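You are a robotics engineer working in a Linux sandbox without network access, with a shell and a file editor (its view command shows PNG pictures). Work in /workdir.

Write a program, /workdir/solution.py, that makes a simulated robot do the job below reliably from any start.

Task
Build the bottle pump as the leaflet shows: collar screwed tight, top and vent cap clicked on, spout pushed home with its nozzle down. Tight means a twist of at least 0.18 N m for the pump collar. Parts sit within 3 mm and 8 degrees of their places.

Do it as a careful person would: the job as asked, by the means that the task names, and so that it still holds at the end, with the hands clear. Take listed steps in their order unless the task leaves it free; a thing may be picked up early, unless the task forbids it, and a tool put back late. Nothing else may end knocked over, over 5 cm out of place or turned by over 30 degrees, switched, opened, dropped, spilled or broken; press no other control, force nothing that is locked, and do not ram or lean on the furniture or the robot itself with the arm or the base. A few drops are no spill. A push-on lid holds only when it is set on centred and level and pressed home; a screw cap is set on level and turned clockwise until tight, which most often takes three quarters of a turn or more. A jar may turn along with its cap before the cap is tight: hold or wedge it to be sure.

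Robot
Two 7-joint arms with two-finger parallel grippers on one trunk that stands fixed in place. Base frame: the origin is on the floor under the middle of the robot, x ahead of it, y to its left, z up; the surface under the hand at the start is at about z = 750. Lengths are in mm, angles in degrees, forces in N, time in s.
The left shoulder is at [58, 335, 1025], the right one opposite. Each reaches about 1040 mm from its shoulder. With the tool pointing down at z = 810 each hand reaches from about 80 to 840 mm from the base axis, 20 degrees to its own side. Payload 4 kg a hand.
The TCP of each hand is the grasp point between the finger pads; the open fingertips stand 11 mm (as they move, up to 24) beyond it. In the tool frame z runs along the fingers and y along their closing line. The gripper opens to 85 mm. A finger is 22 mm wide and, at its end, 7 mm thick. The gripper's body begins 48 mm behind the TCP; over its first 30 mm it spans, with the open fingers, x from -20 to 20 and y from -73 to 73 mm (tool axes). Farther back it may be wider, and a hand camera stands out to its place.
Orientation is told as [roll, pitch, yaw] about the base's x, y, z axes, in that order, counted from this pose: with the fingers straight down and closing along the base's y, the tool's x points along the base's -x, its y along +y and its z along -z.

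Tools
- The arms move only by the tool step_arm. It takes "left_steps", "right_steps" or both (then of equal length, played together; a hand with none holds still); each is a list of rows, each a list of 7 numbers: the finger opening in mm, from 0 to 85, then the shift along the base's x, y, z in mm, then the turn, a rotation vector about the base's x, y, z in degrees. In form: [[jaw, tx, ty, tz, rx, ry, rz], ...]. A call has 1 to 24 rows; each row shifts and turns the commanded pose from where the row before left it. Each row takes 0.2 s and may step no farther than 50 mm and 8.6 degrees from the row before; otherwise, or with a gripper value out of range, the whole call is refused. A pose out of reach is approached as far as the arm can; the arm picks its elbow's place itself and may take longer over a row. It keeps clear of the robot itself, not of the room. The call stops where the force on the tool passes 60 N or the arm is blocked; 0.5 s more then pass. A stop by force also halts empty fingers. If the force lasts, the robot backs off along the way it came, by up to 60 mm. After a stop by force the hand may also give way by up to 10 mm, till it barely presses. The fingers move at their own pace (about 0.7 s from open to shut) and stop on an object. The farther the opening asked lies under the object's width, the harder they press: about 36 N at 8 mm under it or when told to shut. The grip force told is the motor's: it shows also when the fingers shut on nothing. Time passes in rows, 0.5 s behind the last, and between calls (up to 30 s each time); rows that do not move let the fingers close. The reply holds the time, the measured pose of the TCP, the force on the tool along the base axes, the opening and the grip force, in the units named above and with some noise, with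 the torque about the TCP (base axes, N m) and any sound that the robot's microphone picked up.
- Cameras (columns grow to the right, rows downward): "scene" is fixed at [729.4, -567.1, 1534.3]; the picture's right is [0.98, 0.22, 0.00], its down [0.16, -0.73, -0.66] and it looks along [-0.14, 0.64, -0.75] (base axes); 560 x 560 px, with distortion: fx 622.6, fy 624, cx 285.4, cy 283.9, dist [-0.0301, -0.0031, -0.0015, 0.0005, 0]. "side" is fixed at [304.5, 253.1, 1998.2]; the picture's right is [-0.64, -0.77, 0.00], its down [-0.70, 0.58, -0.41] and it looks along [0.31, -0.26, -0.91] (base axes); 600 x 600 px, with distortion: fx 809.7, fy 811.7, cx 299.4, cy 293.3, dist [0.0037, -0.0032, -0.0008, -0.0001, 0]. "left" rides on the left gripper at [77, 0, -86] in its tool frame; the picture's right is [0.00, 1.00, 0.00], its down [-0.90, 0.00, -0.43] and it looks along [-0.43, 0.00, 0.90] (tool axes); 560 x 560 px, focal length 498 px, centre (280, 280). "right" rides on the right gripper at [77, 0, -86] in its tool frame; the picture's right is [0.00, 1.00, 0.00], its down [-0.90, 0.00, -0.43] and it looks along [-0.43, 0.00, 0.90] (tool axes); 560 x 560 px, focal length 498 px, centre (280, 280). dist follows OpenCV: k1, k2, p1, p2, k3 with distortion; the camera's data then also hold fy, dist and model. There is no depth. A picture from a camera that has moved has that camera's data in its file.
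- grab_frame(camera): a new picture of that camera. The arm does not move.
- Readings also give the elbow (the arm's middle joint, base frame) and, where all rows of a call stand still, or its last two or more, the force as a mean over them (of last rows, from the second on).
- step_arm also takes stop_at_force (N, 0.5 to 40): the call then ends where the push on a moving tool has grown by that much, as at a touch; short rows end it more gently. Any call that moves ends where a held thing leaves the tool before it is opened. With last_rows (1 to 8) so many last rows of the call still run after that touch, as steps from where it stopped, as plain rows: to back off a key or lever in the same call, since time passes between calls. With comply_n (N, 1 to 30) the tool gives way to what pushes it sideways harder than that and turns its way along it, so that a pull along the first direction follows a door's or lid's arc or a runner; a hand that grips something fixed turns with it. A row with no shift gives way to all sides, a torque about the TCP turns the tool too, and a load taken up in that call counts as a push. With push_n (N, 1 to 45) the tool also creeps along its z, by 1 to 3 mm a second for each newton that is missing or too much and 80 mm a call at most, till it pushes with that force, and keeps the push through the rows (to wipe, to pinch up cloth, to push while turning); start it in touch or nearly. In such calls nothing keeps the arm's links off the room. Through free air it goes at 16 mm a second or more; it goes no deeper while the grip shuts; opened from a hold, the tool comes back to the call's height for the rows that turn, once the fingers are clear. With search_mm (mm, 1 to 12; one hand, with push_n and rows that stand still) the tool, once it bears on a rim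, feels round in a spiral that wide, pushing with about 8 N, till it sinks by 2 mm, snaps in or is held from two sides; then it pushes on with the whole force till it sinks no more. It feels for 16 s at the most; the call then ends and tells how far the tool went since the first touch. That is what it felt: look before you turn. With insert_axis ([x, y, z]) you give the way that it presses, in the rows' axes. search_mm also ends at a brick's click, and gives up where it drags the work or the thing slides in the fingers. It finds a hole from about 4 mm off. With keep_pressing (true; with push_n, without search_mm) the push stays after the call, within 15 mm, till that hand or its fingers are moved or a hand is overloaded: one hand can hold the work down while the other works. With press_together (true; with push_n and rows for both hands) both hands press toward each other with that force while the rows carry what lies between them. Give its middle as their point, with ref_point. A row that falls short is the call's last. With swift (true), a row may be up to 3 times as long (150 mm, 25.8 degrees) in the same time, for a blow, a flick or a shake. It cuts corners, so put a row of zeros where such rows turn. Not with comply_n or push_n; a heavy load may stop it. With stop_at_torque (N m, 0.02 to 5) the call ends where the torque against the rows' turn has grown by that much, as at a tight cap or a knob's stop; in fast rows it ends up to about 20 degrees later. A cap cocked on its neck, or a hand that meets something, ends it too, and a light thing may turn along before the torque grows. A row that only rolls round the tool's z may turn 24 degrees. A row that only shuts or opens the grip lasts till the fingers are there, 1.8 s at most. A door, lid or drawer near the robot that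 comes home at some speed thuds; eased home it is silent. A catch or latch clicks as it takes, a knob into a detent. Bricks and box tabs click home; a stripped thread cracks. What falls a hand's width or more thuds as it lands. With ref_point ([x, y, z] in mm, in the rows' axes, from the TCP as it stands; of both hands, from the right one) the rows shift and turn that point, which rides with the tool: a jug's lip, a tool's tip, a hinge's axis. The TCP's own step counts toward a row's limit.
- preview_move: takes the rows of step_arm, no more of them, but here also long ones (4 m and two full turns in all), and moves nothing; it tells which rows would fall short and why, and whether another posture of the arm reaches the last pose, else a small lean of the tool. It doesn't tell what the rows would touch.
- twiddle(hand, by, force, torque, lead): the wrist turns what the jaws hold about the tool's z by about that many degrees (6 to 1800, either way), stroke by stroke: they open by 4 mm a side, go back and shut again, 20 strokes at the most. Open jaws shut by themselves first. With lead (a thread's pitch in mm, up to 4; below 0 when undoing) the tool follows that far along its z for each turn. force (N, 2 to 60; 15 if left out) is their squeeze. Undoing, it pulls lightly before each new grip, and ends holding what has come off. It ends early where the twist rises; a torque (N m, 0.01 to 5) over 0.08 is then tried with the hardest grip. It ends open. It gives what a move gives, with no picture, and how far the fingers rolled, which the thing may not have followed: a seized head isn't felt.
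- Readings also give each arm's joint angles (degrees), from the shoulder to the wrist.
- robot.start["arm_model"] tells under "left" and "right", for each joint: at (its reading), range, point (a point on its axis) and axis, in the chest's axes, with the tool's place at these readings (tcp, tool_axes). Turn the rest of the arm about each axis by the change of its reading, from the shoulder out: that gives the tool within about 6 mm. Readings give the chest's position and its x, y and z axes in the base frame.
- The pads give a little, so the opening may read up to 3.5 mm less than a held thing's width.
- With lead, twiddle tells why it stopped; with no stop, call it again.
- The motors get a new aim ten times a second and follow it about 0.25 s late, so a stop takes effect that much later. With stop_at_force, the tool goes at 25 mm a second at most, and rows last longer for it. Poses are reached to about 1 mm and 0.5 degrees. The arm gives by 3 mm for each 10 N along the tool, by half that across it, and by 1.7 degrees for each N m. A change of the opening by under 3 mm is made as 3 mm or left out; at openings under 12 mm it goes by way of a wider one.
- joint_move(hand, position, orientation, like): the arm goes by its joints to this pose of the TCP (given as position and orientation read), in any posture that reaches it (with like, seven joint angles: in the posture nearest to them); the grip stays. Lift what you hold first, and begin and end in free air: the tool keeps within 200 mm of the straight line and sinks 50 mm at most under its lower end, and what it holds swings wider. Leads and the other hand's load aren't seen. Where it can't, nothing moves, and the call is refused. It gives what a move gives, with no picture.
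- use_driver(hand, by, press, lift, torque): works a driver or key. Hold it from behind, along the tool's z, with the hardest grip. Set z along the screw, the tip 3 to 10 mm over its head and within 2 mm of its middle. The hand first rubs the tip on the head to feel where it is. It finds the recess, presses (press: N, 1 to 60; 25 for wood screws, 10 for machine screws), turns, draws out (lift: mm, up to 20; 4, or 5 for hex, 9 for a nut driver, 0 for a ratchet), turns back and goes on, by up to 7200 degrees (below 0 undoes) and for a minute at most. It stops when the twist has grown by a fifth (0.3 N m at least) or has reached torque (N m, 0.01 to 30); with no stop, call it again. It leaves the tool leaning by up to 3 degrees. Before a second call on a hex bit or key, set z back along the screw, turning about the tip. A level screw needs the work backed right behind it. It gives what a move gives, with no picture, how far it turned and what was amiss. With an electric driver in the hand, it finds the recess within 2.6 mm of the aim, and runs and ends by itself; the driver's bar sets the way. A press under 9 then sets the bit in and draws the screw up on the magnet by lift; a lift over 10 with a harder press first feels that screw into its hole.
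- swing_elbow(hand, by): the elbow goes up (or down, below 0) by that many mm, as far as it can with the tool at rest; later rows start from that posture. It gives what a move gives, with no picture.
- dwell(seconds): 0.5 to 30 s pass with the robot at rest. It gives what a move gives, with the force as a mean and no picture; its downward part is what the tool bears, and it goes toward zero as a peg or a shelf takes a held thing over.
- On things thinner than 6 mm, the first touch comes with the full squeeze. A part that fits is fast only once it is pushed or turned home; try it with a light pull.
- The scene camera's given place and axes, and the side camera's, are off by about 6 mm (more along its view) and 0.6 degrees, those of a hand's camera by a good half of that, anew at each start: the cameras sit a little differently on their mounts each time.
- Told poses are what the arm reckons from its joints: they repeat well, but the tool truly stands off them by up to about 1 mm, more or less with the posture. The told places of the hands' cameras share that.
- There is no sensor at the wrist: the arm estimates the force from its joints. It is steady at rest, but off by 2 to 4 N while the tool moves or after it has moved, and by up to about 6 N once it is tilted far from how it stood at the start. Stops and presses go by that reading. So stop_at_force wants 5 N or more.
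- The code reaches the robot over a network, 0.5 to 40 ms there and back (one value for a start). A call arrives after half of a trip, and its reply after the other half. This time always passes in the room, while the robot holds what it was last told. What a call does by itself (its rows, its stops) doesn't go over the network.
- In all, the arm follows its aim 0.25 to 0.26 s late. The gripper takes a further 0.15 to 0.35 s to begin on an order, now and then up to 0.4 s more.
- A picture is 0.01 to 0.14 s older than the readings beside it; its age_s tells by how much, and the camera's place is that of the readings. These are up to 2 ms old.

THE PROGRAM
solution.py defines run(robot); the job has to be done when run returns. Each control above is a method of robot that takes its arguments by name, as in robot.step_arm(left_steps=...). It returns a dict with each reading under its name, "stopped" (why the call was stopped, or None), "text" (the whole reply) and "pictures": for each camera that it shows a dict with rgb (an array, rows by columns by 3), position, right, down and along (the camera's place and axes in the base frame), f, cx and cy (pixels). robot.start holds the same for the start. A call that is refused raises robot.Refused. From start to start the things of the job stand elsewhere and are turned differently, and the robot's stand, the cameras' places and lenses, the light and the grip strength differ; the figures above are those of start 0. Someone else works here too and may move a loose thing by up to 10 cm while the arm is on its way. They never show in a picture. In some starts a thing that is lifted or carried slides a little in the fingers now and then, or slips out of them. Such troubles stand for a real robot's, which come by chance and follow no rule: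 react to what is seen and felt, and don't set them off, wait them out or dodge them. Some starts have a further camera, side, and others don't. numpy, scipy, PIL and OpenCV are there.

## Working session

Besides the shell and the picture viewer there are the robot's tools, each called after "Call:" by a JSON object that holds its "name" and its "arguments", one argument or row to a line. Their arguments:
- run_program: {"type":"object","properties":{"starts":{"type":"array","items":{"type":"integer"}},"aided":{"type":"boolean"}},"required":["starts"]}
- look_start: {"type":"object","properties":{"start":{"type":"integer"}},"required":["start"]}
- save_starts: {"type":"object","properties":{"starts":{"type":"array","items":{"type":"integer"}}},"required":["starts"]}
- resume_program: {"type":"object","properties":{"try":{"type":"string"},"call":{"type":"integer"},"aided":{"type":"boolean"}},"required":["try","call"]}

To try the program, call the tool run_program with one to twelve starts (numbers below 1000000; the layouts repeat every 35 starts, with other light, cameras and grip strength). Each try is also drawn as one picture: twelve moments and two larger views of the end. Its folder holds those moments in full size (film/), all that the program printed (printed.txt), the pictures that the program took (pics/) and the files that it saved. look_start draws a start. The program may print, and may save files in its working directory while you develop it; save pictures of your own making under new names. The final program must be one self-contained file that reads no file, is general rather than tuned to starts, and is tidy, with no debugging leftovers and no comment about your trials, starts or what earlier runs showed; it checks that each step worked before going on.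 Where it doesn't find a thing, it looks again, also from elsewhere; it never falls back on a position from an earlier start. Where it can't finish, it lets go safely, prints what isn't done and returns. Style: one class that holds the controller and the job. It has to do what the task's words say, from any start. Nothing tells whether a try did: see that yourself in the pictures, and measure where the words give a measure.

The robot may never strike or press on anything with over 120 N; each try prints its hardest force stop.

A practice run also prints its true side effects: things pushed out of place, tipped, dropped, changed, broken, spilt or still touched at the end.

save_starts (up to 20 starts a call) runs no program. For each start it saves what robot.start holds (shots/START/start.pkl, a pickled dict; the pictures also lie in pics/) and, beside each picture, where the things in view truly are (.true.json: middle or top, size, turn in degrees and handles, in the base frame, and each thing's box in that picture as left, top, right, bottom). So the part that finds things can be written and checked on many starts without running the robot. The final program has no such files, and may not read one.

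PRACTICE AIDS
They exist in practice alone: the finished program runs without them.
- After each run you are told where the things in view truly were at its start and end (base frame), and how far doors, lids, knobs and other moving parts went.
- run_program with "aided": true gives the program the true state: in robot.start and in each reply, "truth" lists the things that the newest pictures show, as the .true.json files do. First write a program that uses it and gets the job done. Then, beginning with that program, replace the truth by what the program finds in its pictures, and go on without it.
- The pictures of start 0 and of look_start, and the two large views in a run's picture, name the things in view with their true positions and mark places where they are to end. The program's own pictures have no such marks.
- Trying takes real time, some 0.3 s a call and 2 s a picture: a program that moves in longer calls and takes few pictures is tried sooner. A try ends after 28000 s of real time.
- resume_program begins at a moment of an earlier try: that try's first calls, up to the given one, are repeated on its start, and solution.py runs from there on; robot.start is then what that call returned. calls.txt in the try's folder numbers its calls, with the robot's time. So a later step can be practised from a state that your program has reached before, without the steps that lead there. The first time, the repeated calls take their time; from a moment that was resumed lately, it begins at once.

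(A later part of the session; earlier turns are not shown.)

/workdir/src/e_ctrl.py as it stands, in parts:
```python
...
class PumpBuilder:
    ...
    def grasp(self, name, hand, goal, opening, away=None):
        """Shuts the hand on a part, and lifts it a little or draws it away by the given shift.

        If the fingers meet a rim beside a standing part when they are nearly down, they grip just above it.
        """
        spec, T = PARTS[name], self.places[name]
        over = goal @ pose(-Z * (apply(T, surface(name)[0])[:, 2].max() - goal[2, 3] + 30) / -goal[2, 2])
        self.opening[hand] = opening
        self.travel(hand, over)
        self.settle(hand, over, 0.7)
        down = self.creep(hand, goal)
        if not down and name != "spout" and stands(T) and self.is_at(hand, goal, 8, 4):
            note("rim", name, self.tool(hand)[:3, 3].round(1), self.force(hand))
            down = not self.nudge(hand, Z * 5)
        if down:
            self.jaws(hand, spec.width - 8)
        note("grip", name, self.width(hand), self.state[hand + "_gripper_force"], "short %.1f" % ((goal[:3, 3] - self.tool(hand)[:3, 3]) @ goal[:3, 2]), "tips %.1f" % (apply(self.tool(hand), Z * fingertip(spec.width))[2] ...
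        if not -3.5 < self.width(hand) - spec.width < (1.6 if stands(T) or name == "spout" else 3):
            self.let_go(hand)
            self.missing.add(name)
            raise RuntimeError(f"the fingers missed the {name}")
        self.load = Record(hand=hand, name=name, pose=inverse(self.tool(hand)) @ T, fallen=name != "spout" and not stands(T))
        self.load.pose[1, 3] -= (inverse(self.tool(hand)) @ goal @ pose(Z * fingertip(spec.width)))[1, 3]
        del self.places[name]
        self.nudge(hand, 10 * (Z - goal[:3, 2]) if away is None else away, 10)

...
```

```bash
cd /workdir && cp final_071.py solution.py && ./lg 073 250 | head -120
```

```text
[0 p0 0s] STEP survey the table
[26 p5 33s] survey body 0.30 err [-4.3 4.7 -1.6] tilt 0/0
[26 p5 33s] survey top 0.68 err [-4.3 5.1 -2.6] tilt 1/0
[26 p5 33s] survey collar 0.44 err [-4.4 5.5 -3.3] tilt 1/0
[26 p5 33s] survey bellows 0.37 err [-4.3 5.3 -1.8] tilt 0/0
[26 p5 33s] survey valve 0.41 err [-4.5 5.2 -1.5] tilt 0/0
[26 p5 33s] survey vent cap 0.56 err [-4.9 5.3 -2.2] tilt 1/0
[26 p5 33s] survey spout 0.25 err [-4.2 5.4 -2.9] tilt 2/0
[26 p5 33s] survey spring cap 0.46 err [-4.4 5.3 -1.9] tilt 1/0
[26 p5 33s] survey spring 0.14 err [-6. 5.7 -0.4] tilt 1/0
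[26 p5 33s] leaflet [-4. -46.]
[26 p5 33s] STEP stand the body between the arms
[35 p7 61s] choose left cost 0.1 gap 11.5 yaw -180 tilt 0
[39 p8 67s] inspect body 0.32 err [-6.1 -4.3 0.3] tilt 0/0
[43 p9 70s] inspect body 0.26 err [-5.6 -4. 0.4] tilt 0/0
[43 p9 70s] flat body 0.67 0.41 beyond 0 err [-7.9 -5. -4.8] tilt 0/0
[43 p9 70s] both body err [-5.7 -4. 0.4] tilt 0/0
[44 p9 70s] choose left cost 0.1 gap 11.5 yaw 180 tilt 0
[48 p9 78s] MOVED pump body [-1. -4. 1.] to [641. 73. 802.] tilt 1 yaw -24.00 -25.00
[48 p9 78s] grip body 50.20 22.80 short -0.1 tips 77.1 axis 4.8
[50 p9 79s] choose left cost 0.1 gap 71.8 yaw 108 tilt 0
[53 p9 86s] laid body 1.90 ([731.0, 882.0], -100.0)
[55 p9 88s] MOVED pump body [-66. 1. -16.] to [363. 8. 781.] tilt 97 yaw -129.00 -164.00
[56 p9 88s] choose left cost 0.0 gap 11.5 yaw 135 tilt 0
[58 p9 89s] MOVED pump body [13. 5. -1.] to [376. 13. 780.] tilt 97 yaw -164.00 -164.00
[60 p10 90s] inspect body 0.01 err [-5.6 2.7 5.9] tilt 3/97
[60 p10 90s] TROUBLE the body does not stand as it was set down
[68 p12 97s] search body 0.58 err [-4.7 4.2 -1.8] tilt 97/97
[80 p15 120s] inspect body 0.57 err [-6.1 1. -1.8] tilt 97/97
[84 p16 128s] inspect body 0.32 err [-5.9 1.2 1.9] tilt 97/97
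[84 p16 128s] both body err [-5.9 1.2 1.9] tilt 97/97
[85 p16 128s] choose left cost 0.1 gap 7.7 yaw 109 tilt 26
[89 p16 148s] grip body 50.50 22.70 short -0.4 tips 18.2 axis 62.2
[92 p17 150s] load body 0.69 [-1.1 0.4 3.9] err [-4.7 1.6 -2.1] tilt 97/97
[94 p17 150s] choose left cost 0.5 gap 16.2 yaw -126 tilt 71
[99 p17 161s] laid body 3.60 ([750.0, 842.0], -8.0)
[114 p20 182s] inspect body 0.36 err [-7. -0.7 -2.4] tilt 2/0
[118 p21 189s] inspect body 0.25 err [-5.7 -0.6 1.7] tilt 0/0
[118 p21 189s] flat body 0.67 0.61 beyond 0 err [-6.5 -0.1 0.2] tilt 0/0
[118 p21 189s] both body err [-5.7 -0.6 1.7] tilt 0/0
[119 p21 189s] choose left cost 0.2 gap 11.5 yaw -165 tilt 0
[127 p21 210s] grip body 50.20 22.90 short 0.5 tips 74.0 axis 1.0
[129 p21 211s] choose left cost 0.1 gap 72.4 yaw 108 tilt 0
[133 p21 219s] laid body 1.40 ([750.0, 842.0], -96.0)
[136 p21 221s] choose left cost 0.1 gap 10.5 yaw 165 tilt 0
[140 p22 224s] inspect body 0.36 err [-6.4 -3. 0.5] tilt 0/0
[144 p23 228s] inspect body 0.27 err [-6. -3. 0.5] tilt 1/0
[144 p23 228s] flat body 0.73 0.72 beyond 0 err [-6.1 -3. 0.2] tilt 0/0
[144 p23 228s] both body err [-6.1 -3. 0.2] tilt 0/0
[144 p23 228s] STEP set up the left camera
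[160 p27 248s] mount body 0.76 [-2.2 -3.4 -2.1] [0.44 -0.15 0.14] err [-0.4 -2. 0.2] tilt 0/0
[160 p27 248s] STEP set up the right camera
[178 p31 275s] mount body 0.75 [2.7 -0.9 0.1] [-0.28 -0.11 0.46] err [-1. -0.1 0.2] tilt 0/0
[178 p31 275s] STEP click the vent cap on
[189 p33 289s] choose left cost 0.0 gap 5.6 yaw 165 tilt 1
[193 p34 295s] inspect vent cap 0.71 err [0.1 -0.7 1.2] tilt 1/0
[197 p35 297s] inspect vent cap 0.67 err [-0.4 -0.9 0.2] tilt 1/0
[197 p35 297s] flat vent cap 0.86 0.47 beyond 0 err [-3.3 -0.2 -4.8] tilt 0/0
[197 p35 297s] both vent cap err [-0.3 -0.9 0.3] tilt 1/0
[198 p35 297s] choose left cost 0.0 gap 5.6 yaw 165 tilt 1
[201 p35 302s] rim vent cap [581.3 180.8 786.6] [-0.2 1.4 1.5]
[203 p35 304s] grip vent cap 15.60 21.60 short 9.1 tips 17.2 axis 4.5
[205 p35 304s] choose left cost 0.5 gap 6.5 yaw 89 tilt 0
[209 p36 311s] load vent cap 0.86 [1.2 0.6 0.2] err [-0.5 -0.6 -0.6] tilt 2/2
[209 p36 311s] pump body 0.78 err [-0.5 -2.1 0.2] tilt 0/0
[213 p36 320s] steady 19.80 [-45.7, 88.1, -61.1, 123.4, -38.6, 6.3, 145.1]
[215 p37 321s] load vent cap 0.86 [0.1 0. 0.1] err [-0.2 -0.7 -0.6] tilt 2/2
[215 p37 321s] pump body 0.77 err [-0.5 -2.1 0.2] tilt 0/0
[222 p37 329s] down vent cap gap -1.1 snap [0.2 0. 0.3] ([808.0, 826.0], 145.0)
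[223 p37 330s] eased vent cap 0.60 [1.3 0.7 0.3] ([750.0, 842.0], -95.0)
[229 p38 334s] pump body 0.79 err [-0.3 -1.7 0.2] tilt 0/0
[229 p38 334s] seat vent cap 0.88 0.52 [-0.2 0.7 0.1] 2 err [-0. -0.9 0.3] tilt 2/0
[229 p38 334s] STEP turn the body round
[245 p41 357s] inspect body 0.48 err [-0.3 -2. -0.2] tilt 0/0
[249 p42 366s] inspect body 0.42 err [-0.3 -1.9 -0. ] tilt 0/0
[249 p42 366s] flat body 0.75 0.75 beyond 0 err [-0.2 -1.9 0.2] tilt 0/0
[249 p42 366s] both body err [-0.2 -1.9 0.2] tilt 0/0
[250 p42 366s] choose left cost 1.6 gap 11.5 yaw -135 tilt 0
[258 p42 393s] grip body 49.80 22.60 short -0.1 tips 71.9 axis 0.0
[260 p42 394s] choose left cost 0.8 gap 71.7 yaw 46 tilt 0
[263 p42 401s] laid body -0.20 ([750.0, 842.0], 85.0)
[266 p42 403s] choose left cost 0.0 gap 9.5 yaw 135 tilt 0
[270 p43 407s] inspect body 0.36 err [0. -1. -0.2] tilt 0/0
[274 p44 411s] inspect body 0.28 err [-0.1 -0.9 0.3] tilt 0/0
[274 p44 411s] flat body 0.72 0.71 beyond 0 err [-0. -0.9 0.2] tilt 0/0
[274 p44 411s] both body err [-0. -0.9 0.2] tilt 0/0
[274 p44 411s] STEP put the valve in
[283 p46 422s] choose left cost 0.0 gap 5.5 yaw 165 tilt 1
[287 p47 428s] inspect valve 0.57 err [-0.4 -0.9 -0.4] tilt 0/0
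[291 p48 430s] inspect valve 0.55 err [-0.9 -0.9 -0.9] tilt 0/0
[291 p48 430s] flat valve 0.79 0.49 beyond 0 err [-2.8 -0.4 -4.8] tilt 0/0
[291 p48 430s] both valve err [-0.3 -1. 0.1] tilt 0/0
[292 p48 430s] choose left cost 0.0 gap 5.5 yaw 165 tilt 0
[296 p48 436s] grip valve 14.10 17.50 short -0.3 tips 22.6 axis 5.0
[298 p48 437s] choose left cost 0.0 gap 4.1 yaw 141 tilt 0
[303 p49 445s] load valve 0.83 [0.3 0.7 -0.1] err [-0.4 -0.6 -0.3] tilt 1/0
[303 p49 445s] pump body 0.82 err [0.1 -1.1 0.2] tilt 0/0
[310 p49 453s] down valve gap -0.7 [-0.6 0.8 1.7] ([828.0, 860.0], 55.0)
[311 p49 454s] eased valve 0.50 [-0.4 0.7 1.2] ([750.0, 842.0], 85.0)
[317 p50 458s] pump body 0.76 err [-0.1 -0.6 0.2] tilt 0/0
[317 p50 458s] seat valve 0.77 0.52 [0.6 -0.4 0.9] 1 err [0.2 -1.9 1.1] tilt 1/0
[317 p50 458s] STEP put the spring in
```

```bash
cd /workdir && sed -i 's/down = not self.nudge(hand, Z \* 5)/down = not self.nudge(hand, Z * 3)/' src/e_ctrl.py && python3 - <<'E'
import cv2,numpy as np,os,json
rows=[]
for r in ('071_start97','071_start101','071_start102','072_start252'):
    d='runs/'+r+'/pics/'
    ns=sorted(f for f in os.listdir(d) if f.endswith('.png') and f[:3]!='000')[7:15]
    print(r,ns)
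    rows.append(np.hstack([cv2.putText(cv2.resize(np.clip(cv2.imread(d+n)*1.3,0,255).astype(np.uint8),(230,230)),n[:5],(3,15),0,.5,(0,0,255),1) for n in ns]))
cv2.imwrite('/tmp/m.png',np.vstack(rows))
E
grep -l "does not stand as" runs/06[5-9]_*/printed.txt runs/07*/printed.txt
```

```text
071_start97 ['046_left.png', '050_left.png', '072_left.png', '076_left.png', '081_left.png', '086_left.png', '092_left.png', '096_left.png']
071_start101 ['046_left.png', '050_left.png', '071_left.png', '075_left.png', '080_left.png', '084_left.png', '090_left.png', '095_left.png']
071_start102 ['046_left.png', '050_left.png', '073_left.png', '077_left.png', '082_left.png', '087_left.png', '091_left.png', '096_left.png']
072_start252 ['046_left.png', '050_left.png', '067_left.png', '071_left.png', '076_left.png', '081_left.png', '087_left.png', '091_left.png']
runs/068_start219/printed.txt
runs/069_start25/printed.txt
runs/069_start27/printed.txt
runs/069_start30/printed.txt
runs/070_start176/printed.txt
runs/070_start26/printed.txt
runs/070_start61/printed.txt
runs/071_start101/printed.txt
runs/071_start102/printed.txt
runs/071_start97/printed.txt
runs/072_start252/printed.txt
runs/073_start250/printed.txt
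```

View /tmp/m.png

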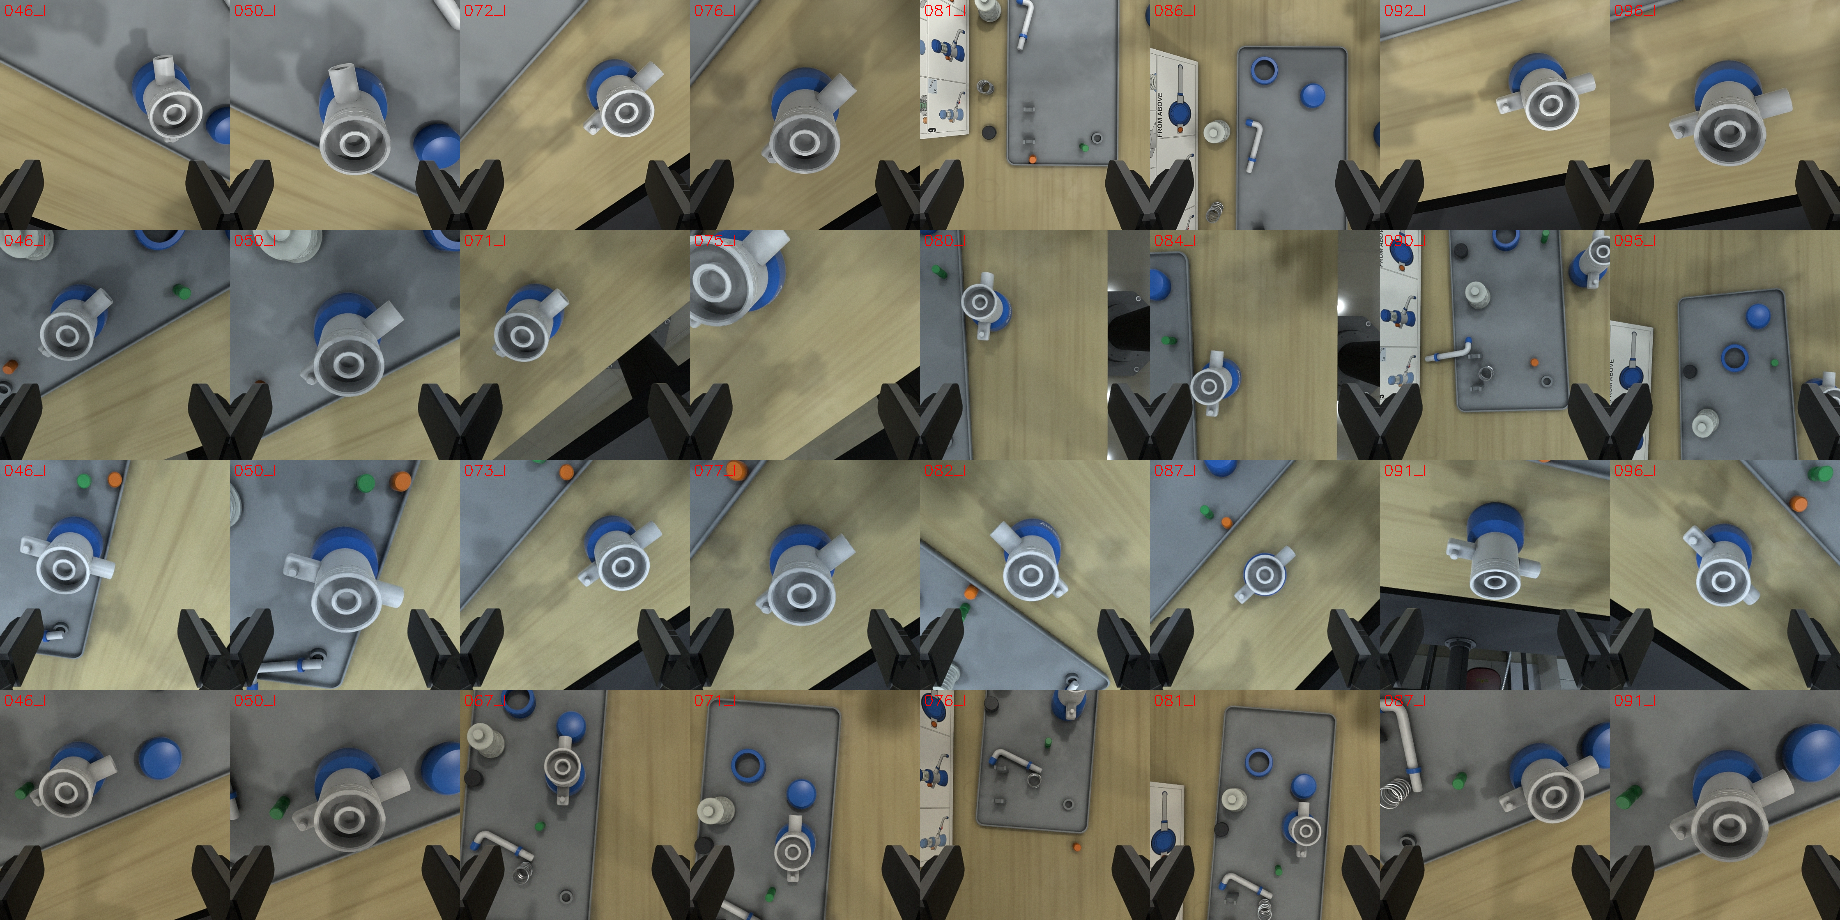

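```bash
cd /workdir && for f in runs/0[67]*/log.txt; do grep -H -B12 "does not stand as" $f | grep -E "laid body|MOVED pump body|inspect body|does not stand" | sed 's/runs\///; s/log.txt//; s/ \+/ /g' | cut -c1-130; done | tail -70; echo; grep -h "laid body" runs/0[5-7]*/log.txt | sed 's/.*(\[//; s/\].*//' | sort | uniq -c | sort -rn | head -20; python3 - <<'E'
import cv2,numpy as np,os,json
rows=[]
for r,a in (('071_start102',19),('071_start102',27),('072_start252',15),('072_start252',23)):
    d='runs/'+r+'/pics/'
    ns=sorted(f for f in os.listdir(d) if f.endswith('.png') and f[:3]!='000')[a+(6 if '102' in r else 0):][:8]
    rows.append(np.hstack([cv2.putText(cv2.resize(np.clip(cv2.imread(d+n)*1.3,0,255).astype(np.uint8),(200,200)),n[:5],(3,15),0,.5,(0,0,255),1) for n in ns]))
cv2.imwrite('/tmp/m.png',np.vstack(rows))
E
```

```text
061_start124/-[160 p24 219s] laid body 13.10 ([750.0, 842.0], 72.0)
061_start124/-[167 p25 225s] inspect body 0.24 err [1.3 0.6 0. ] tilt 0/0
061_start124/-[171 p26 228s] inspect body 0.26 err [1.4 0.5 0.1] tilt 0/0
061_start124/:[171 p26 228s] TROUBLE the body does not stand as it was set down
063_start175/-[49 p7 74s] laid body -0.20 ([750.0, 842.0], -94.0)
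063_start175/-[58 p8 84s] inspect body 0.38 err [-0.2 -0.6 2.7] tilt 0/0
063_start175/-[60 p8 87s] MOVED pump body [-38. -71. 0.] to [393. -72. 796.] tilt 0 yaw -94.00 -93.00
063_start175/-[61 p8 87s] MOVED pump body [ -8. -15. 0.] to [385. -87. 796.] tilt 0 yaw -93.00 -93.00
063_start175/-[62 p9 87s] inspect body 0.01 err [21.8 8.3 1.4] tilt 4/0
063_start175/:[62 p9 87s] TROUBLE the body does not stand as it was set down
063_start182/-[102 p15 134s] laid body -0.30 ([750.0, 842.0], -95.0)
063_start182/-[109 p16 138s] inspect body 0.40 err [ 0.9 1.1 -2.9] tilt 0/0
063_start182/-[111 p16 141s] MOVED pump body [-66. 0. 0.] to [304. -1. 796.] tilt 0 yaw -95.00 -96.00
063_start182/-[113 p17 141s] inspect body 0.24 err [ 0.7 1.6 -3. ] tilt 0/0
063_start182/:[113 p17 141s] TROUBLE the body does not stand as it was set down
070_start176/-[251 p42 361s] laid body 12.10 ([750.0, 842.0], 78.0)
070_start176/-[258 p43 367s] inspect body 0.28 err [ 0.4 -0.8 -0.4] tilt 0/0
070_start176/-[262 p44 370s] inspect body 0.26 err [ 0.2 -0.5 -0.1] tilt 0/0
070_start176/:[262 p44 370s] TROUBLE the body does not stand as it was set down
070_start26/-[214 p36 327s] laid body 12.90 ([750.0, 842.0], 73.0)
070_start26/-[221 p37 333s] inspect body 0.31 err [1. 0.1 0.4] tilt 0/0
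070_start26/-[225 p38 336s] inspect body 0.29 err [1.1 0.3 0.6] tilt 0/0
070_start26/:[225 p38 336s] TROUBLE the body does not stand as it was set down
070_start61/-[198 p34 287s] laid body 9.60 ([750.0, 842.0], 77.0)
070_start61/-[205 p35 292s] inspect body 0.23 err [0.9 1.9 0.1] tilt 0/0
070_start61/-[209 p36 296s] inspect body 0.26 err [0.8 1.6 0.2] tilt 0/0
070_start61/:[209 p36 296s] TROUBLE the body does not stand as it was set down
073_start250/-[48 p9 78s] MOVED pump body [-1. -4. 1.] to [641. 73. 802.] tilt 1 yaw -24.00 -25.00
073_start250/-[53 p9 86s] laid body 1.90 ([731.0, 882.0], -100.0)
073_start250/-[55 p9 88s] MOVED pump body [-66. 1. -16.] to [363. 8. 781.] tilt 97 yaw -129.00 -164.00
073_start250/-[58 p9 89s] MOVED pump body [13. 5. -1.] to [376. 13. 780.] tilt 97 yaw -164.00 -164.00
073_start250/-[60 p10 90s] inspect body 0.01 err [-5.6 2.7 5.9] tilt 3/97
073_start250/:[60 p10 90s] TROUBLE the body does not stand as it was set down

    101 750.0, 842.0
     16 750.0, 843.0
      3 750.0, 844.0
      1 749.0, 846.0
      1 749.0, 844.0
      1 731.0, 882.0
```

View /tmp/m.png

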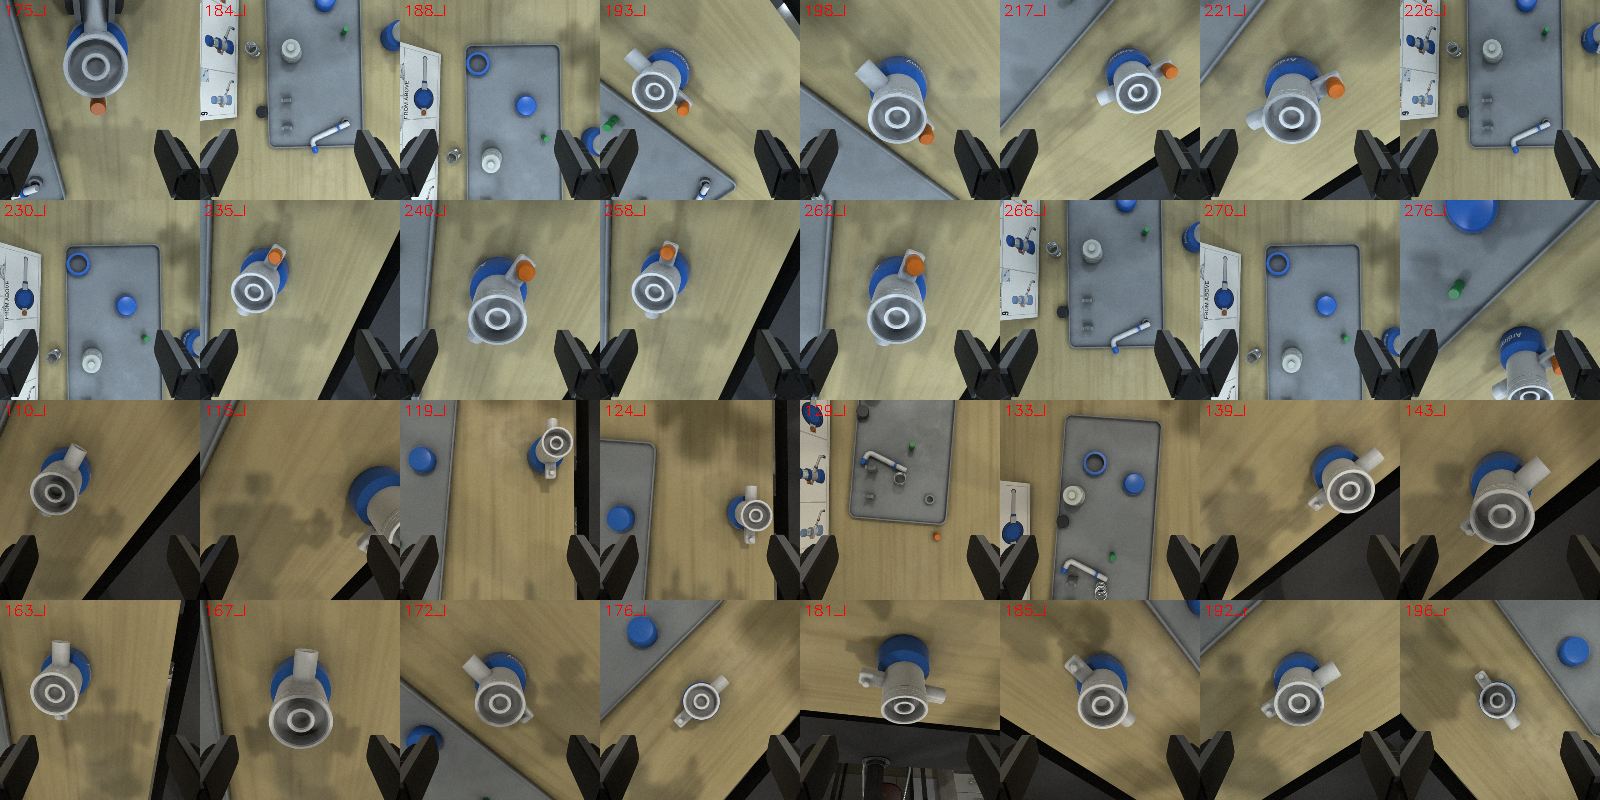

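```bash
cd /workdir && rm -rf src_bak14 && cp -r src src_bak14 && python3 final.py && python3 -m py_compile solution.py && grep -nE "note\(|pickle|open\(|truth|debug" solution.py; cp solution.py final_074.py; diff final_071.py solution.py
```

```text
unused attrs set()
1920 lines; longest [126, 127, 127, 128, 128, 128, 128, 128, 128, 129, 129, 130] over 130: 0
440a441,453
> def colour_cast(tints):
>     """The camera's own tint, be it neutral, cold or warm: the one that leaves most of a picture plain grey or wood."""
>     plain = np.array([TINTS["grey"], TINTS["wood"]])
> 
>     def misfits(cast):
>         return ((tints - cast - plain) ** 2).sum(2)
> 
>     casts = [(0, 0), (-0.2, 0.2), (0.2, -0.2)]
>     for _ in range(3):
>         casts = [np.median(tints[:, 0] - plain[misfits(cast).argmin(1)], axis=0) for cast in casts]
>     return max(casts, key=lambda cast: np.exp(-misfits(cast).min(1) / 0.01).mean())
> 
> 
446,450c459
<         few, plain = tint[::8, ::8].reshape(-1, 1, 2), np.array([TINTS["grey"], TINTS["wood"]])
<         cast = np.zeros(2)
<         for _ in range(3):
<             nearest = np.argmin(((few - cast - plain) ** 2).sum(2), 1)
<             cast = np.median(few[:, 0] - plain[nearest], axis=0)
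---
>         cast = colour_cast(tint[::8, ::8].reshape(-1, 1, 2))
1407c1416,1419
<         """Shuts the hand on a part, and lifts it a little or draws it away by the given shift."""
---
>         """Shuts the hand on a part, and lifts it a little or draws it away by the given shift.
> 
>         If the fingers meet a rim beside a standing part when they are nearly down, they grip just above it.
>         """
1413c1425,1428
<         if self.creep(hand, goal):
---
>         down = self.creep(hand, goal)
>         if not down and name != "spout" and stands(T) and self.is_at(hand, goal, 8, 4):
>             down = not self.nudge(hand, Z * 3)
>         if down:
```

Call:
{"name": "run_program", "arguments": {
  "starts": [250,257,258,259,260,261,262,263,264,265,266,267],
  "aided": false
}}

```text
start 250: the program ran to its end; ended at 937 s after 651 calls; force stops 0; side effects: none; picture: runs/074_start250/film.png
truly, at the start (base frame, mm): pump body middle [642.0, 77.0, 801.0], turned -24.0 degrees; pump valve middle [630.0, 243.0, 771.0], turned 80.0 degrees; pump spring middle [847.0, 188.0, 770.0], turned 74.0 degrees; spring cap middle [681.0, 229.0, 763.0], turned -60.0 degrees; pump bellows middle [757.0, 109.0, 784.0], turned 171.0 degrees; pump spout middle [758.0, 270.0, 781.0], turned -90.0 degrees; vent cap middle [581.0, 182.0, 764.0], turned -137.0 degrees; pump collar middle [719.0, -66.0, 764.0], turned 155.0 degrees; pump top middle [609.0, -119.0, 767.0], turned -32.0 degrees; pump kit tray middle [688.0, 110.0, 773.0], turned -90.0 degrees
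truly, at the end (base frame, mm): pump body middle [432.0, -3.0, 796.0], turned 84.0 degrees; pump valve middle [431.0, -2.0, 844.0], turned 59.0 degrees; pump spring middle [432.0, -2.0, 848.0], turned 47.0 degrees; spring cap middle [432.0, -1.0, 870.0], turned -85.0 degrees; pump bellows middle [432.0, -2.0, 863.0], turned 145.0 degrees; pump spout middle [441.0, 78.0, 794.0], turned 84.0 degrees; vent cap middle [427.0, -45.0, 817.0], turned -54.0 degrees; pump collar middle [432.0, -2.0, 840.0], turned 139.0 degrees; pump top middle [432.0, -2.0, 896.0], turned -79.0 degrees
The collar bears a twist of 0.37 N m.
The pump is built.

start 257: the program ran to its end; ended at 1035 s after 722 calls; force stops 0; side effects: none; picture: runs/074_start257/film.png
truly, at the start (base frame, mm): pump body middle [579.0, 130.0, 801.0], turned 82.0 degrees; pump valve middle [554.0, 230.0, 771.0], turned -13.0 degrees; pump spring middle [695.0, 145.0, 775.0], turned 74.0 degrees; spring cap middle [692.0, 228.0, 763.0], turned -154.0 degrees; pump bellows middle [662.0, 37.0, 784.0], turned -161.0 degrees; pump spout middle [787.0, 133.0, 759.0], turned -110.0 degrees; vent cap middle [535.0, 30.0, 764.0], turned 165.0 degrees; pump collar middle [677.0, -49.0, 764.0], turned -95.0 degrees; pump top middle [582.0, 20.0, 767.0], turned -97.0 degrees; pump kit tray middle [637.0, 161.0, 773.0], turned -95.0 degrees
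truly, at the end (base frame, mm): pump body middle [414.0, -1.0, 796.0], turned 83.0 degrees; pump valve middle [414.0, 0.0, 844.0], turned -46.0 degrees; pump spring middle [414.0, 1.0, 848.0], turned 39.0 degrees; spring cap middle [414.0, 0.0, 870.0], turned 157.0 degrees; pump bellows middle [414.0, 0.0, 863.0], turned 180.0 degrees; pump spout middle [424.0, 80.0, 794.0], turned 83.0 degrees; vent cap middle [408.0, -43.0, 817.0], turned -83.0 degrees; pump collar middle [414.0, 1.0, 840.0], turned -95.0 degrees; pump top middle [414.0, 0.0, 896.0], turned -114.0 degrees; pump kit tray middle [637.0, 161.0, 773.0], turned -95.0 degrees
The collar bears a twist of 0.57 N m.
The pump is built.

start 258: the program ran to its end; ended at 953 s after 682 calls; force stops 0; side effects: none; picture: runs/074_start258/film.png
truly, at the start (base frame, mm): pump body middle [585.0, -33.0, 801.0], turned -173.0 degrees; pump valve middle [543.0, 142.0, 771.0], turned -2.0 degrees; pump spring middle [782.0, -13.0, 770.0], turned 79.0 degrees; spring cap middle [633.0, 165.0, 763.0], turned -90.0 degrees; pump bellows middle [694.0, -39.0, 784.0], turned 101.0 degrees; pump spout middle [694.0, 104.0, 764.0], turned 175.0 degrees; vent cap middle [504.0, 187.0, 759.0], turned -118.0 degrees; pump collar middle [653.0, -245.0, 764.0], turned 135.0 degrees; pump top middle [573.0, -141.0, 767.0], turned -44.0 degrees; pump kit tray middle [638.0, -40.0, 773.0], turned -90.0 degrees
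truly, at the end (base frame, mm): pump body middle [428.0, 0.0, 796.0], turned 82.0 degrees; pump valve middle [428.0, 2.0, 844.0], turned -39.0 degrees; pump spring middle [429.0, 2.0, 848.0], turned 67.0 degrees; spring cap middle [429.0, 2.0, 870.0], turned -97.0 degrees; pump bellows middle [428.0, 2.0, 863.0], turned 111.0 degrees; pump spout middle [439.0, 81.0, 794.0], turned 82.0 degrees; vent cap middle [422.0, -42.0, 817.0], turned -31.0 degrees; pump collar middle [428.0, 2.0, 840.0], turned 147.0 degrees; pump top middle [428.0, 2.0, 896.0], turned -42.0 degrees
The collar bears a twist of 0.54 N m.
The pump is built.

start 259: the program ran to its end; ended at 1042 s after 706 calls; force stops 0; side effects: none; picture: runs/074_start259/film.png
truly, at the start (base frame, mm): pump body middle [562.0, 203.0, 801.0], turned 29.0 degrees; pump valve middle [601.0, 315.0, 771.0], turned 1.0 degrees; pump spring middle [652.0, 299.0, 775.0], turned 149.0 degrees; spring cap middle [760.0, 244.0, 761.0], turned -44.0 degrees; pump bellows middle [672.0, 51.0, 784.0], turned 77.0 degrees; pump spout middle [774.0, 123.0, 759.0], turned -106.0 degrees; vent cap middle [578.0, 369.0, 764.0], turned 134.0 degrees; pump collar middle [682.0, -32.0, 764.0], turned -91.0 degrees; pump top middle [553.0, 89.0, 767.0], turned -88.0 degrees; pump kit tray middle [626.0, 174.0, 773.0], turned -91.0 degrees
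truly, at the end (base frame, mm): pump body middle [407.0, 0.0, 796.0], turned 82.0 degrees; pump valve middle [407.0, 1.0, 844.0], turned -44.0 degrees; pump spring middle [407.0, 1.0, 848.0], turned 99.0 degrees; spring cap middle [407.0, 1.0, 870.0], turned -111.0 degrees; pump bellows middle [407.0, 1.0, 863.0], turned 57.0 degrees; pump spout middle [418.0, 80.0, 794.0], turned 82.0 degrees; vent cap middle [401.0, -42.0, 817.0], turned -109.0 degrees; pump collar middle [407.0, 1.0, 840.0], turned -93.0 degrees; pump top middle [407.0, 1.0, 896.0], turned -106.0 degrees; pump kit tray middle [626.0, 174.0, 773.0], turned -91.0 degrees
The collar bears a twist of 0.79 N m.
Trying again because the spout has left the fingers.
The pump is built.

start 260: the program ran to its end; ended at 929 s after 652 calls; force stops 0; side effects: none; picture: runs/074_start260/film.png
truly, at the start (base frame, mm): pump body middle [567.0, 152.0, 801.0], turned -93.0 degrees; pump valve middle [624.0, 419.0, 771.0], turned 156.0 degrees; pump spring middle [655.0, 303.0, 775.0], turned -157.0 degrees; spring cap middle [640.0, 365.0, 763.0], turned 175.0 degrees; pump bellows middle [657.0, 77.0, 784.0], turned 124.0 degrees; pump spout middle [809.0, 302.0, 759.0], turned -113.0 degrees; vent cap middle [566.0, 341.0, 764.0], turned 83.0 degrees; pump collar middle [706.0, 188.0, 764.0], turned -26.0 degrees; pump top middle [595.0, -34.0, 767.0], turned -60.0 degrees; pump kit tray middle [640.0, 190.0, 773.0], turned -90.0 degrees
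truly, at the end (base frame, mm): pump body middle [430.0, -1.0, 796.0], turned 82.0 degrees; pump valve middle [430.0, 1.0, 844.0], turned 97.0 degrees; pump spring middle [430.0, 1.0, 848.0], turned 156.0 degrees; spring cap middle [430.0, 1.0, 870.0], turned 116.0 degrees; pump bellows middle [430.0, 1.0, 863.0], turned 106.0 degrees; pump spout middle [442.0, 80.0, 794.0], turned 81.0 degrees; vent cap middle [424.0, -43.0, 817.0], turned 166.0 degrees; pump collar middle [430.0, 1.0, 840.0], turned -65.0 degrees; pump top middle [430.0, 1.0, 896.0], turned -28.0 degrees; pump kit tray middle [640.0, 190.0, 773.0], turned -90.0 degrees
The collar bears a twist of 0.51 N m.
The pump is built.

start 261: the program ran to its end; ended at 919 s after 640 calls; force stops 0; side effects: none; picture: runs/074_start261/film.png
truly, at the start (base frame, mm): pump body middle [607.0, -98.0, 801.0], turned -101.0 degrees; pump valve middle [599.0, 53.0, 771.0], turned 46.0 degrees; pump spring middle [788.0, -68.0, 770.0], turned 123.0 degrees; spring cap middle [667.0, 5.0, 763.0], turned -176.0 degrees; pump bellows middle [708.0, -123.0, 784.0], turned -173.0 degrees; pump spout middle [690.0, 91.0, 781.0], turned -87.0 degrees; vent cap middle [528.0, -90.0, 764.0], turned 104.0 degrees; pump collar middle [689.0, -207.0, 764.0], turned -148.0 degrees; pump top middle [584.0, -208.0, 767.0], turned -178.0 degrees; pump kit tray middle [627.0, -72.0, 773.0], turned -87.0 degrees
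truly, at the end (base frame, mm): pump body middle [409.0, 1.0, 796.0], turned 83.0 degrees; pump valve middle [409.0, 2.0, 844.0], turned 25.0 degrees; pump spring middle [408.0, 3.0, 848.0], turned 144.0 degrees; spring cap middle [408.0, 4.0, 870.0], turned -156.0 degrees; pump bellows middle [408.0, 3.0, 863.0], turned -155.0 degrees; pump spout middle [419.0, 82.0, 794.0], turned 83.0 degrees; vent cap middle [403.0, -41.0, 817.0], turned -169.0 degrees; pump collar middle [409.0, 3.0, 840.0], turned -136.0 degrees; pump top middle [408.0, 3.0, 896.0], turned -145.0 degrees
The collar bears a twist of 0.74 N m.
The pump is built.

start 262: the program ran to its end; ended at 1152 s after 763 calls; force stops 0; side effects: none; picture: runs/074_start262/film.png
truly, at the start (base frame, mm): pump body middle [571.0, 75.0, 801.0], turned 105.0 degrees; pump valve middle [574.0, 276.0, 771.0], turned -134.0 degrees; pump spring middle [619.0, 313.0, 775.0], turned 6.0 degrees; spring cap middle [709.0, 29.0, 763.0], turned -116.0 degrees; pump bellows middle [783.0, 346.0, 781.0], turned -12.0 degrees; pump spout middle [708.0, 320.0, 781.0], turned -90.0 degrees; vent cap middle [534.0, 197.0, 764.0], turned 96.0 degrees; pump collar middle [722.0, 126.0, 764.0], turned -13.0 degrees; pump top middle [605.0, -53.0, 767.0], turned 50.0 degrees; pump kit tray middle [638.0, 160.0, 773.0], turned -90.0 degrees
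truly, at the end (base frame, mm): pump body middle [438.0, 1.0, 796.0], turned 83.0 degrees; pump valve middle [438.0, 2.0, 844.0], turned -159.0 degrees; pump spring middle [437.0, 2.0, 848.0], turned -33.0 degrees; spring cap middle [437.0, 2.0, 870.0], turned -111.0 degrees; pump bellows middle [438.0, 2.0, 863.0], turned -175.0 degrees; pump spout middle [447.0, 81.0, 794.0], turned 83.0 degrees; vent cap middle [433.0, -42.0, 817.0], turned -178.0 degrees; pump collar middle [438.0, 2.0, 840.0], turned -51.0 degrees; pump top middle [438.0, 2.0, 896.0], turned 41.0 degrees; pump kit tray middle [638.0, 160.0, 773.0], turned -90.0 degrees
Trying again because the bellows has left the fingers.
The collar bears a twist of 0.40 N m.
The pump is built.

start 263: the program ran to its end; ended at 905 s after 645 calls; force stops 0; side effects: none; picture: runs/074_start263/film.png
truly, at the start (base frame, mm): pump body middle [560.0, 25.0, 801.0], turned 80.0 degrees; pump valve middle [646.0, 300.0, 771.0], turned 179.0 degrees; pump spring middle [623.0, 177.0, 775.0], turned -126.0 degrees; spring cap middle [606.0, 273.0, 763.0], turned -88.0 degrees; pump bellows middle [708.0, -44.0, 784.0], turned 117.0 degrees; pump spout middle [694.0, 239.0, 761.0], turned -8.0 degrees; vent cap middle [459.0, 281.0, 759.0], turned 176.0 degrees; pump collar middle [635.0, -147.0, 764.0], turned 48.0 degrees; pump top middle [532.0, -132.0, 767.0], turned -166.0 degrees; pump kit tray middle [617.0, 69.0, 773.0], turned -88.0 degrees
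truly, at the end (base frame, mm): pump body middle [411.0, 1.0, 796.0], turned 83.0 degrees; pump valve middle [412.0, 3.0, 844.0], turned 140.0 degrees; pump spring middle [412.0, 2.0, 848.0], turned -158.0 degrees; spring cap middle [412.0, 3.0, 870.0], turned -123.0 degrees; pump bellows middle [412.0, 3.0, 863.0], turned 103.0 degrees; pump spout middle [421.0, 82.0, 794.0], turned 83.0 degrees; vent cap middle [406.0, -41.0, 817.0], turned -88.0 degrees; pump collar middle [412.0, 2.0, 840.0], turned 37.0 degrees; pump top middle [412.0, 3.0, 896.0], turned 168.0 degrees
The collar bears a twist of 0.60 N m.
The pump is built.

start 264: the program ran to its end; ended at 956 s after 649 calls; force stops 0; side effects: none; picture: runs/074_start264/film.png
truly, at the start (base frame, mm): pump body middle [555.0, 127.0, 801.0], turned 13.0 degrees; pump valve middle [521.0, 432.0, 766.0], turned -143.0 degrees; pump spring middle [682.0, -33.0, 775.0], turned -90.0 degrees; spring cap middle [639.0, 205.0, 763.0], turned 131.0 degrees; pump bellows middle [577.0, 37.0, 784.0], turned -8.0 degrees; pump spout middle [715.0, 360.0, 761.0], turned -65.0 degrees; vent cap middle [623.0, 391.0, 764.0], turned -118.0 degrees; pump collar middle [681.0, 138.0, 764.0], turned 178.0 degrees; pump top middle [531.0, -44.0, 767.0], turned -92.0 degrees; pump kit tray middle [597.0, 154.0, 773.0], turned -92.0 degrees
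truly, at the end (base frame, mm): pump body middle [375.0, 1.0, 796.0], turned 84.0 degrees; pump valve middle [375.0, 2.0, 844.0], turned 154.0 degrees; pump spring middle [375.0, 2.0, 848.0], turned -71.0 degrees; spring cap middle [375.0, 3.0, 870.0], turned 94.0 degrees; pump bellows middle [375.0, 3.0, 863.0], turned -24.0 degrees; pump spout middle [383.0, 82.0, 794.0], turned 84.0 degrees; vent cap middle [370.0, -41.0, 817.0], turned -124.0 degrees; pump collar middle [375.0, 3.0, 840.0], turned 131.0 degrees; pump top middle [375.0, 3.0, 896.0], turned -97.0 degrees; pump kit tray middle [597.0, 154.0, 773.0], turned -92.0 degrees
The collar bears a twist of 0.64 N m.
The pump is built.

start 265: the program ran to its end; ended at 942 s after 684 calls; force stops 0; side effects: none; picture: runs/074_start265/film.png
truly, at the start (base frame, mm): pump body middle [560.0, 68.0, 801.0], turned -52.0 degrees; pump valve middle [583.0, 238.0, 771.0], turned -16.0 degrees; pump spring middle [694.0, 215.0, 775.0], turned -1.0 degrees; spring cap middle [694.0, 277.0, 763.0], turned 138.0 degrees; pump bellows middle [719.0, 91.0, 784.0], turned -138.0 degrees; pump spout middle [739.0, 209.0, 781.0], turned -100.0 degrees; vent cap middle [559.0, 165.0, 764.0], turned -82.0 degrees; pump collar middle [664.0, -148.0, 764.0], turned -100.0 degrees; pump top middle [587.0, -62.0, 767.0], turned -123.0 degrees; pump kit tray middle [641.0, 64.0, 773.0], turned -100.0 degrees
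truly, at the end (base frame, mm): pump body middle [409.0, -4.0, 796.0], turned 84.0 degrees; pump valve middle [409.0, -3.0, 844.0], turned -46.0 degrees; pump spring middle [410.0, -4.0, 848.0], turned -31.0 degrees; spring cap middle [409.0, -4.0, 870.0], turned 114.0 degrees; pump bellows middle [409.0, -3.0, 863.0], turned -173.0 degrees; pump spout middle [418.0, 76.0, 794.0], turned 84.0 degrees; vent cap middle [405.0, -47.0, 817.0], turned 24.0 degrees; pump collar middle [409.0, -3.0, 840.0], turned -96.0 degrees; pump top middle [409.0, -3.0, 896.0], turned -141.0 degrees
Trying again because the body does not stand as it was set down.
The collar bears a twist of 0.71 N m.
The pump is built.

start 266: the program ran to its end; ended at 942 s after 674 calls; force stops 0; side effects: none; picture: runs/074_start266/film.png
truly, at the start (base frame, mm): pump body middle [527.0, 164.0, 801.0], turned 4.0 degrees; pump valve middle [623.0, 385.0, 766.0], turned 30.0 degrees; pump spring middle [647.0, 228.0, 775.0], turned -134.0 degrees; spring cap middle [645.0, 170.0, 763.0], turned -104.0 degrees; pump bellows middle [666.0, 109.0, 784.0], turned -75.0 degrees; pump spout middle [739.0, 117.0, 759.0], turned 98.0 degrees; vent cap middle [482.0, 257.0, 764.0], turned -18.0 degrees; pump collar middle [614.0, -30.0, 764.0], turned 92.0 degrees; pump top middle [502.0, 49.0, 767.0], turned -96.0 degrees; pump kit tray middle [588.0, 110.0, 773.0], turned -90.0 degrees
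truly, at the end (base frame, mm): pump body middle [368.0, -2.0, 796.0], turned 85.0 degrees; pump valve middle [368.0, 0.0, 844.0], turned -17.0 degrees; pump spring middle [367.0, 0.0, 848.0], turned 117.0 degrees; spring cap middle [367.0, 1.0, 870.0], turned -121.0 degrees; pump bellows middle [368.0, 0.0, 863.0], turned -110.0 degrees; pump spout middle [374.0, 79.0, 794.0], turned 86.0 degrees; vent cap middle [364.0, -44.0, 817.0], turned 69.0 degrees; pump collar middle [368.0, 0.0, 840.0], turned 64.0 degrees; pump top middle [368.0, 0.0, 896.0], turned -122.0 degrees; pump kit tray middle [588.0, 110.0, 773.0], turned -90.0 degrees
The collar bears a twist of 0.53 N m.
The pump is built.

start 267: the program ran to its end; ended at 959 s after 685 calls; force stops 0; side effects: none; picture: runs/074_start267/film.png
truly, at the start (base frame, mm): pump body middle [562.0, 57.0, 801.0], turned -16.0 degrees; pump valve middle [454.0, 129.0, 766.0], turned 143.0 degrees; pump spring middle [729.0, 120.0, 770.0], turned 174.0 degrees; spring cap middle [736.0, 272.0, 758.0], turned -19.0 degrees; pump bellows middle [574.0, 214.0, 784.0], turned -56.0 degrees; pump spout middle [538.0, 352.0, 764.0], turned 27.0 degrees; vent cap middle [483.0, 327.0, 764.0], turned 47.0 degrees; pump collar middle [648.0, -45.0, 764.0], turned -90.0 degrees; pump top middle [559.0, -40.0, 767.0], turned -81.0 degrees; pump kit tray middle [588.0, 160.0, 773.0], turned -90.0 degrees
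truly, at the end (base frame, mm): pump body middle [376.0, -4.0, 796.0], turned 82.0 degrees; pump valve middle [376.0, -3.0, 844.0], turned 122.0 degrees; pump spring middle [376.0, -3.0, 848.0], turned 142.0 degrees; spring cap middle [376.0, -3.0, 870.0], turned -56.0 degrees; pump bellows middle [376.0, -3.0, 863.0], turned -93.0 degrees; pump spout middle [388.0, 76.0, 794.0], turned 82.0 degrees; vent cap middle [370.0, -46.0, 817.0], turned 147.0 degrees; pump collar middle [376.0, -3.0, 840.0], turned -121.0 degrees; pump top middle [376.0, -3.0, 896.0], turned -101.0 degrees; pump kit tray middle [588.0, 160.0, 773.0], turned -90.0 degrees
Trying again because the body does not stand as it was set down.
The collar bears a twist of 0.81 N m.
The pump is built.
```

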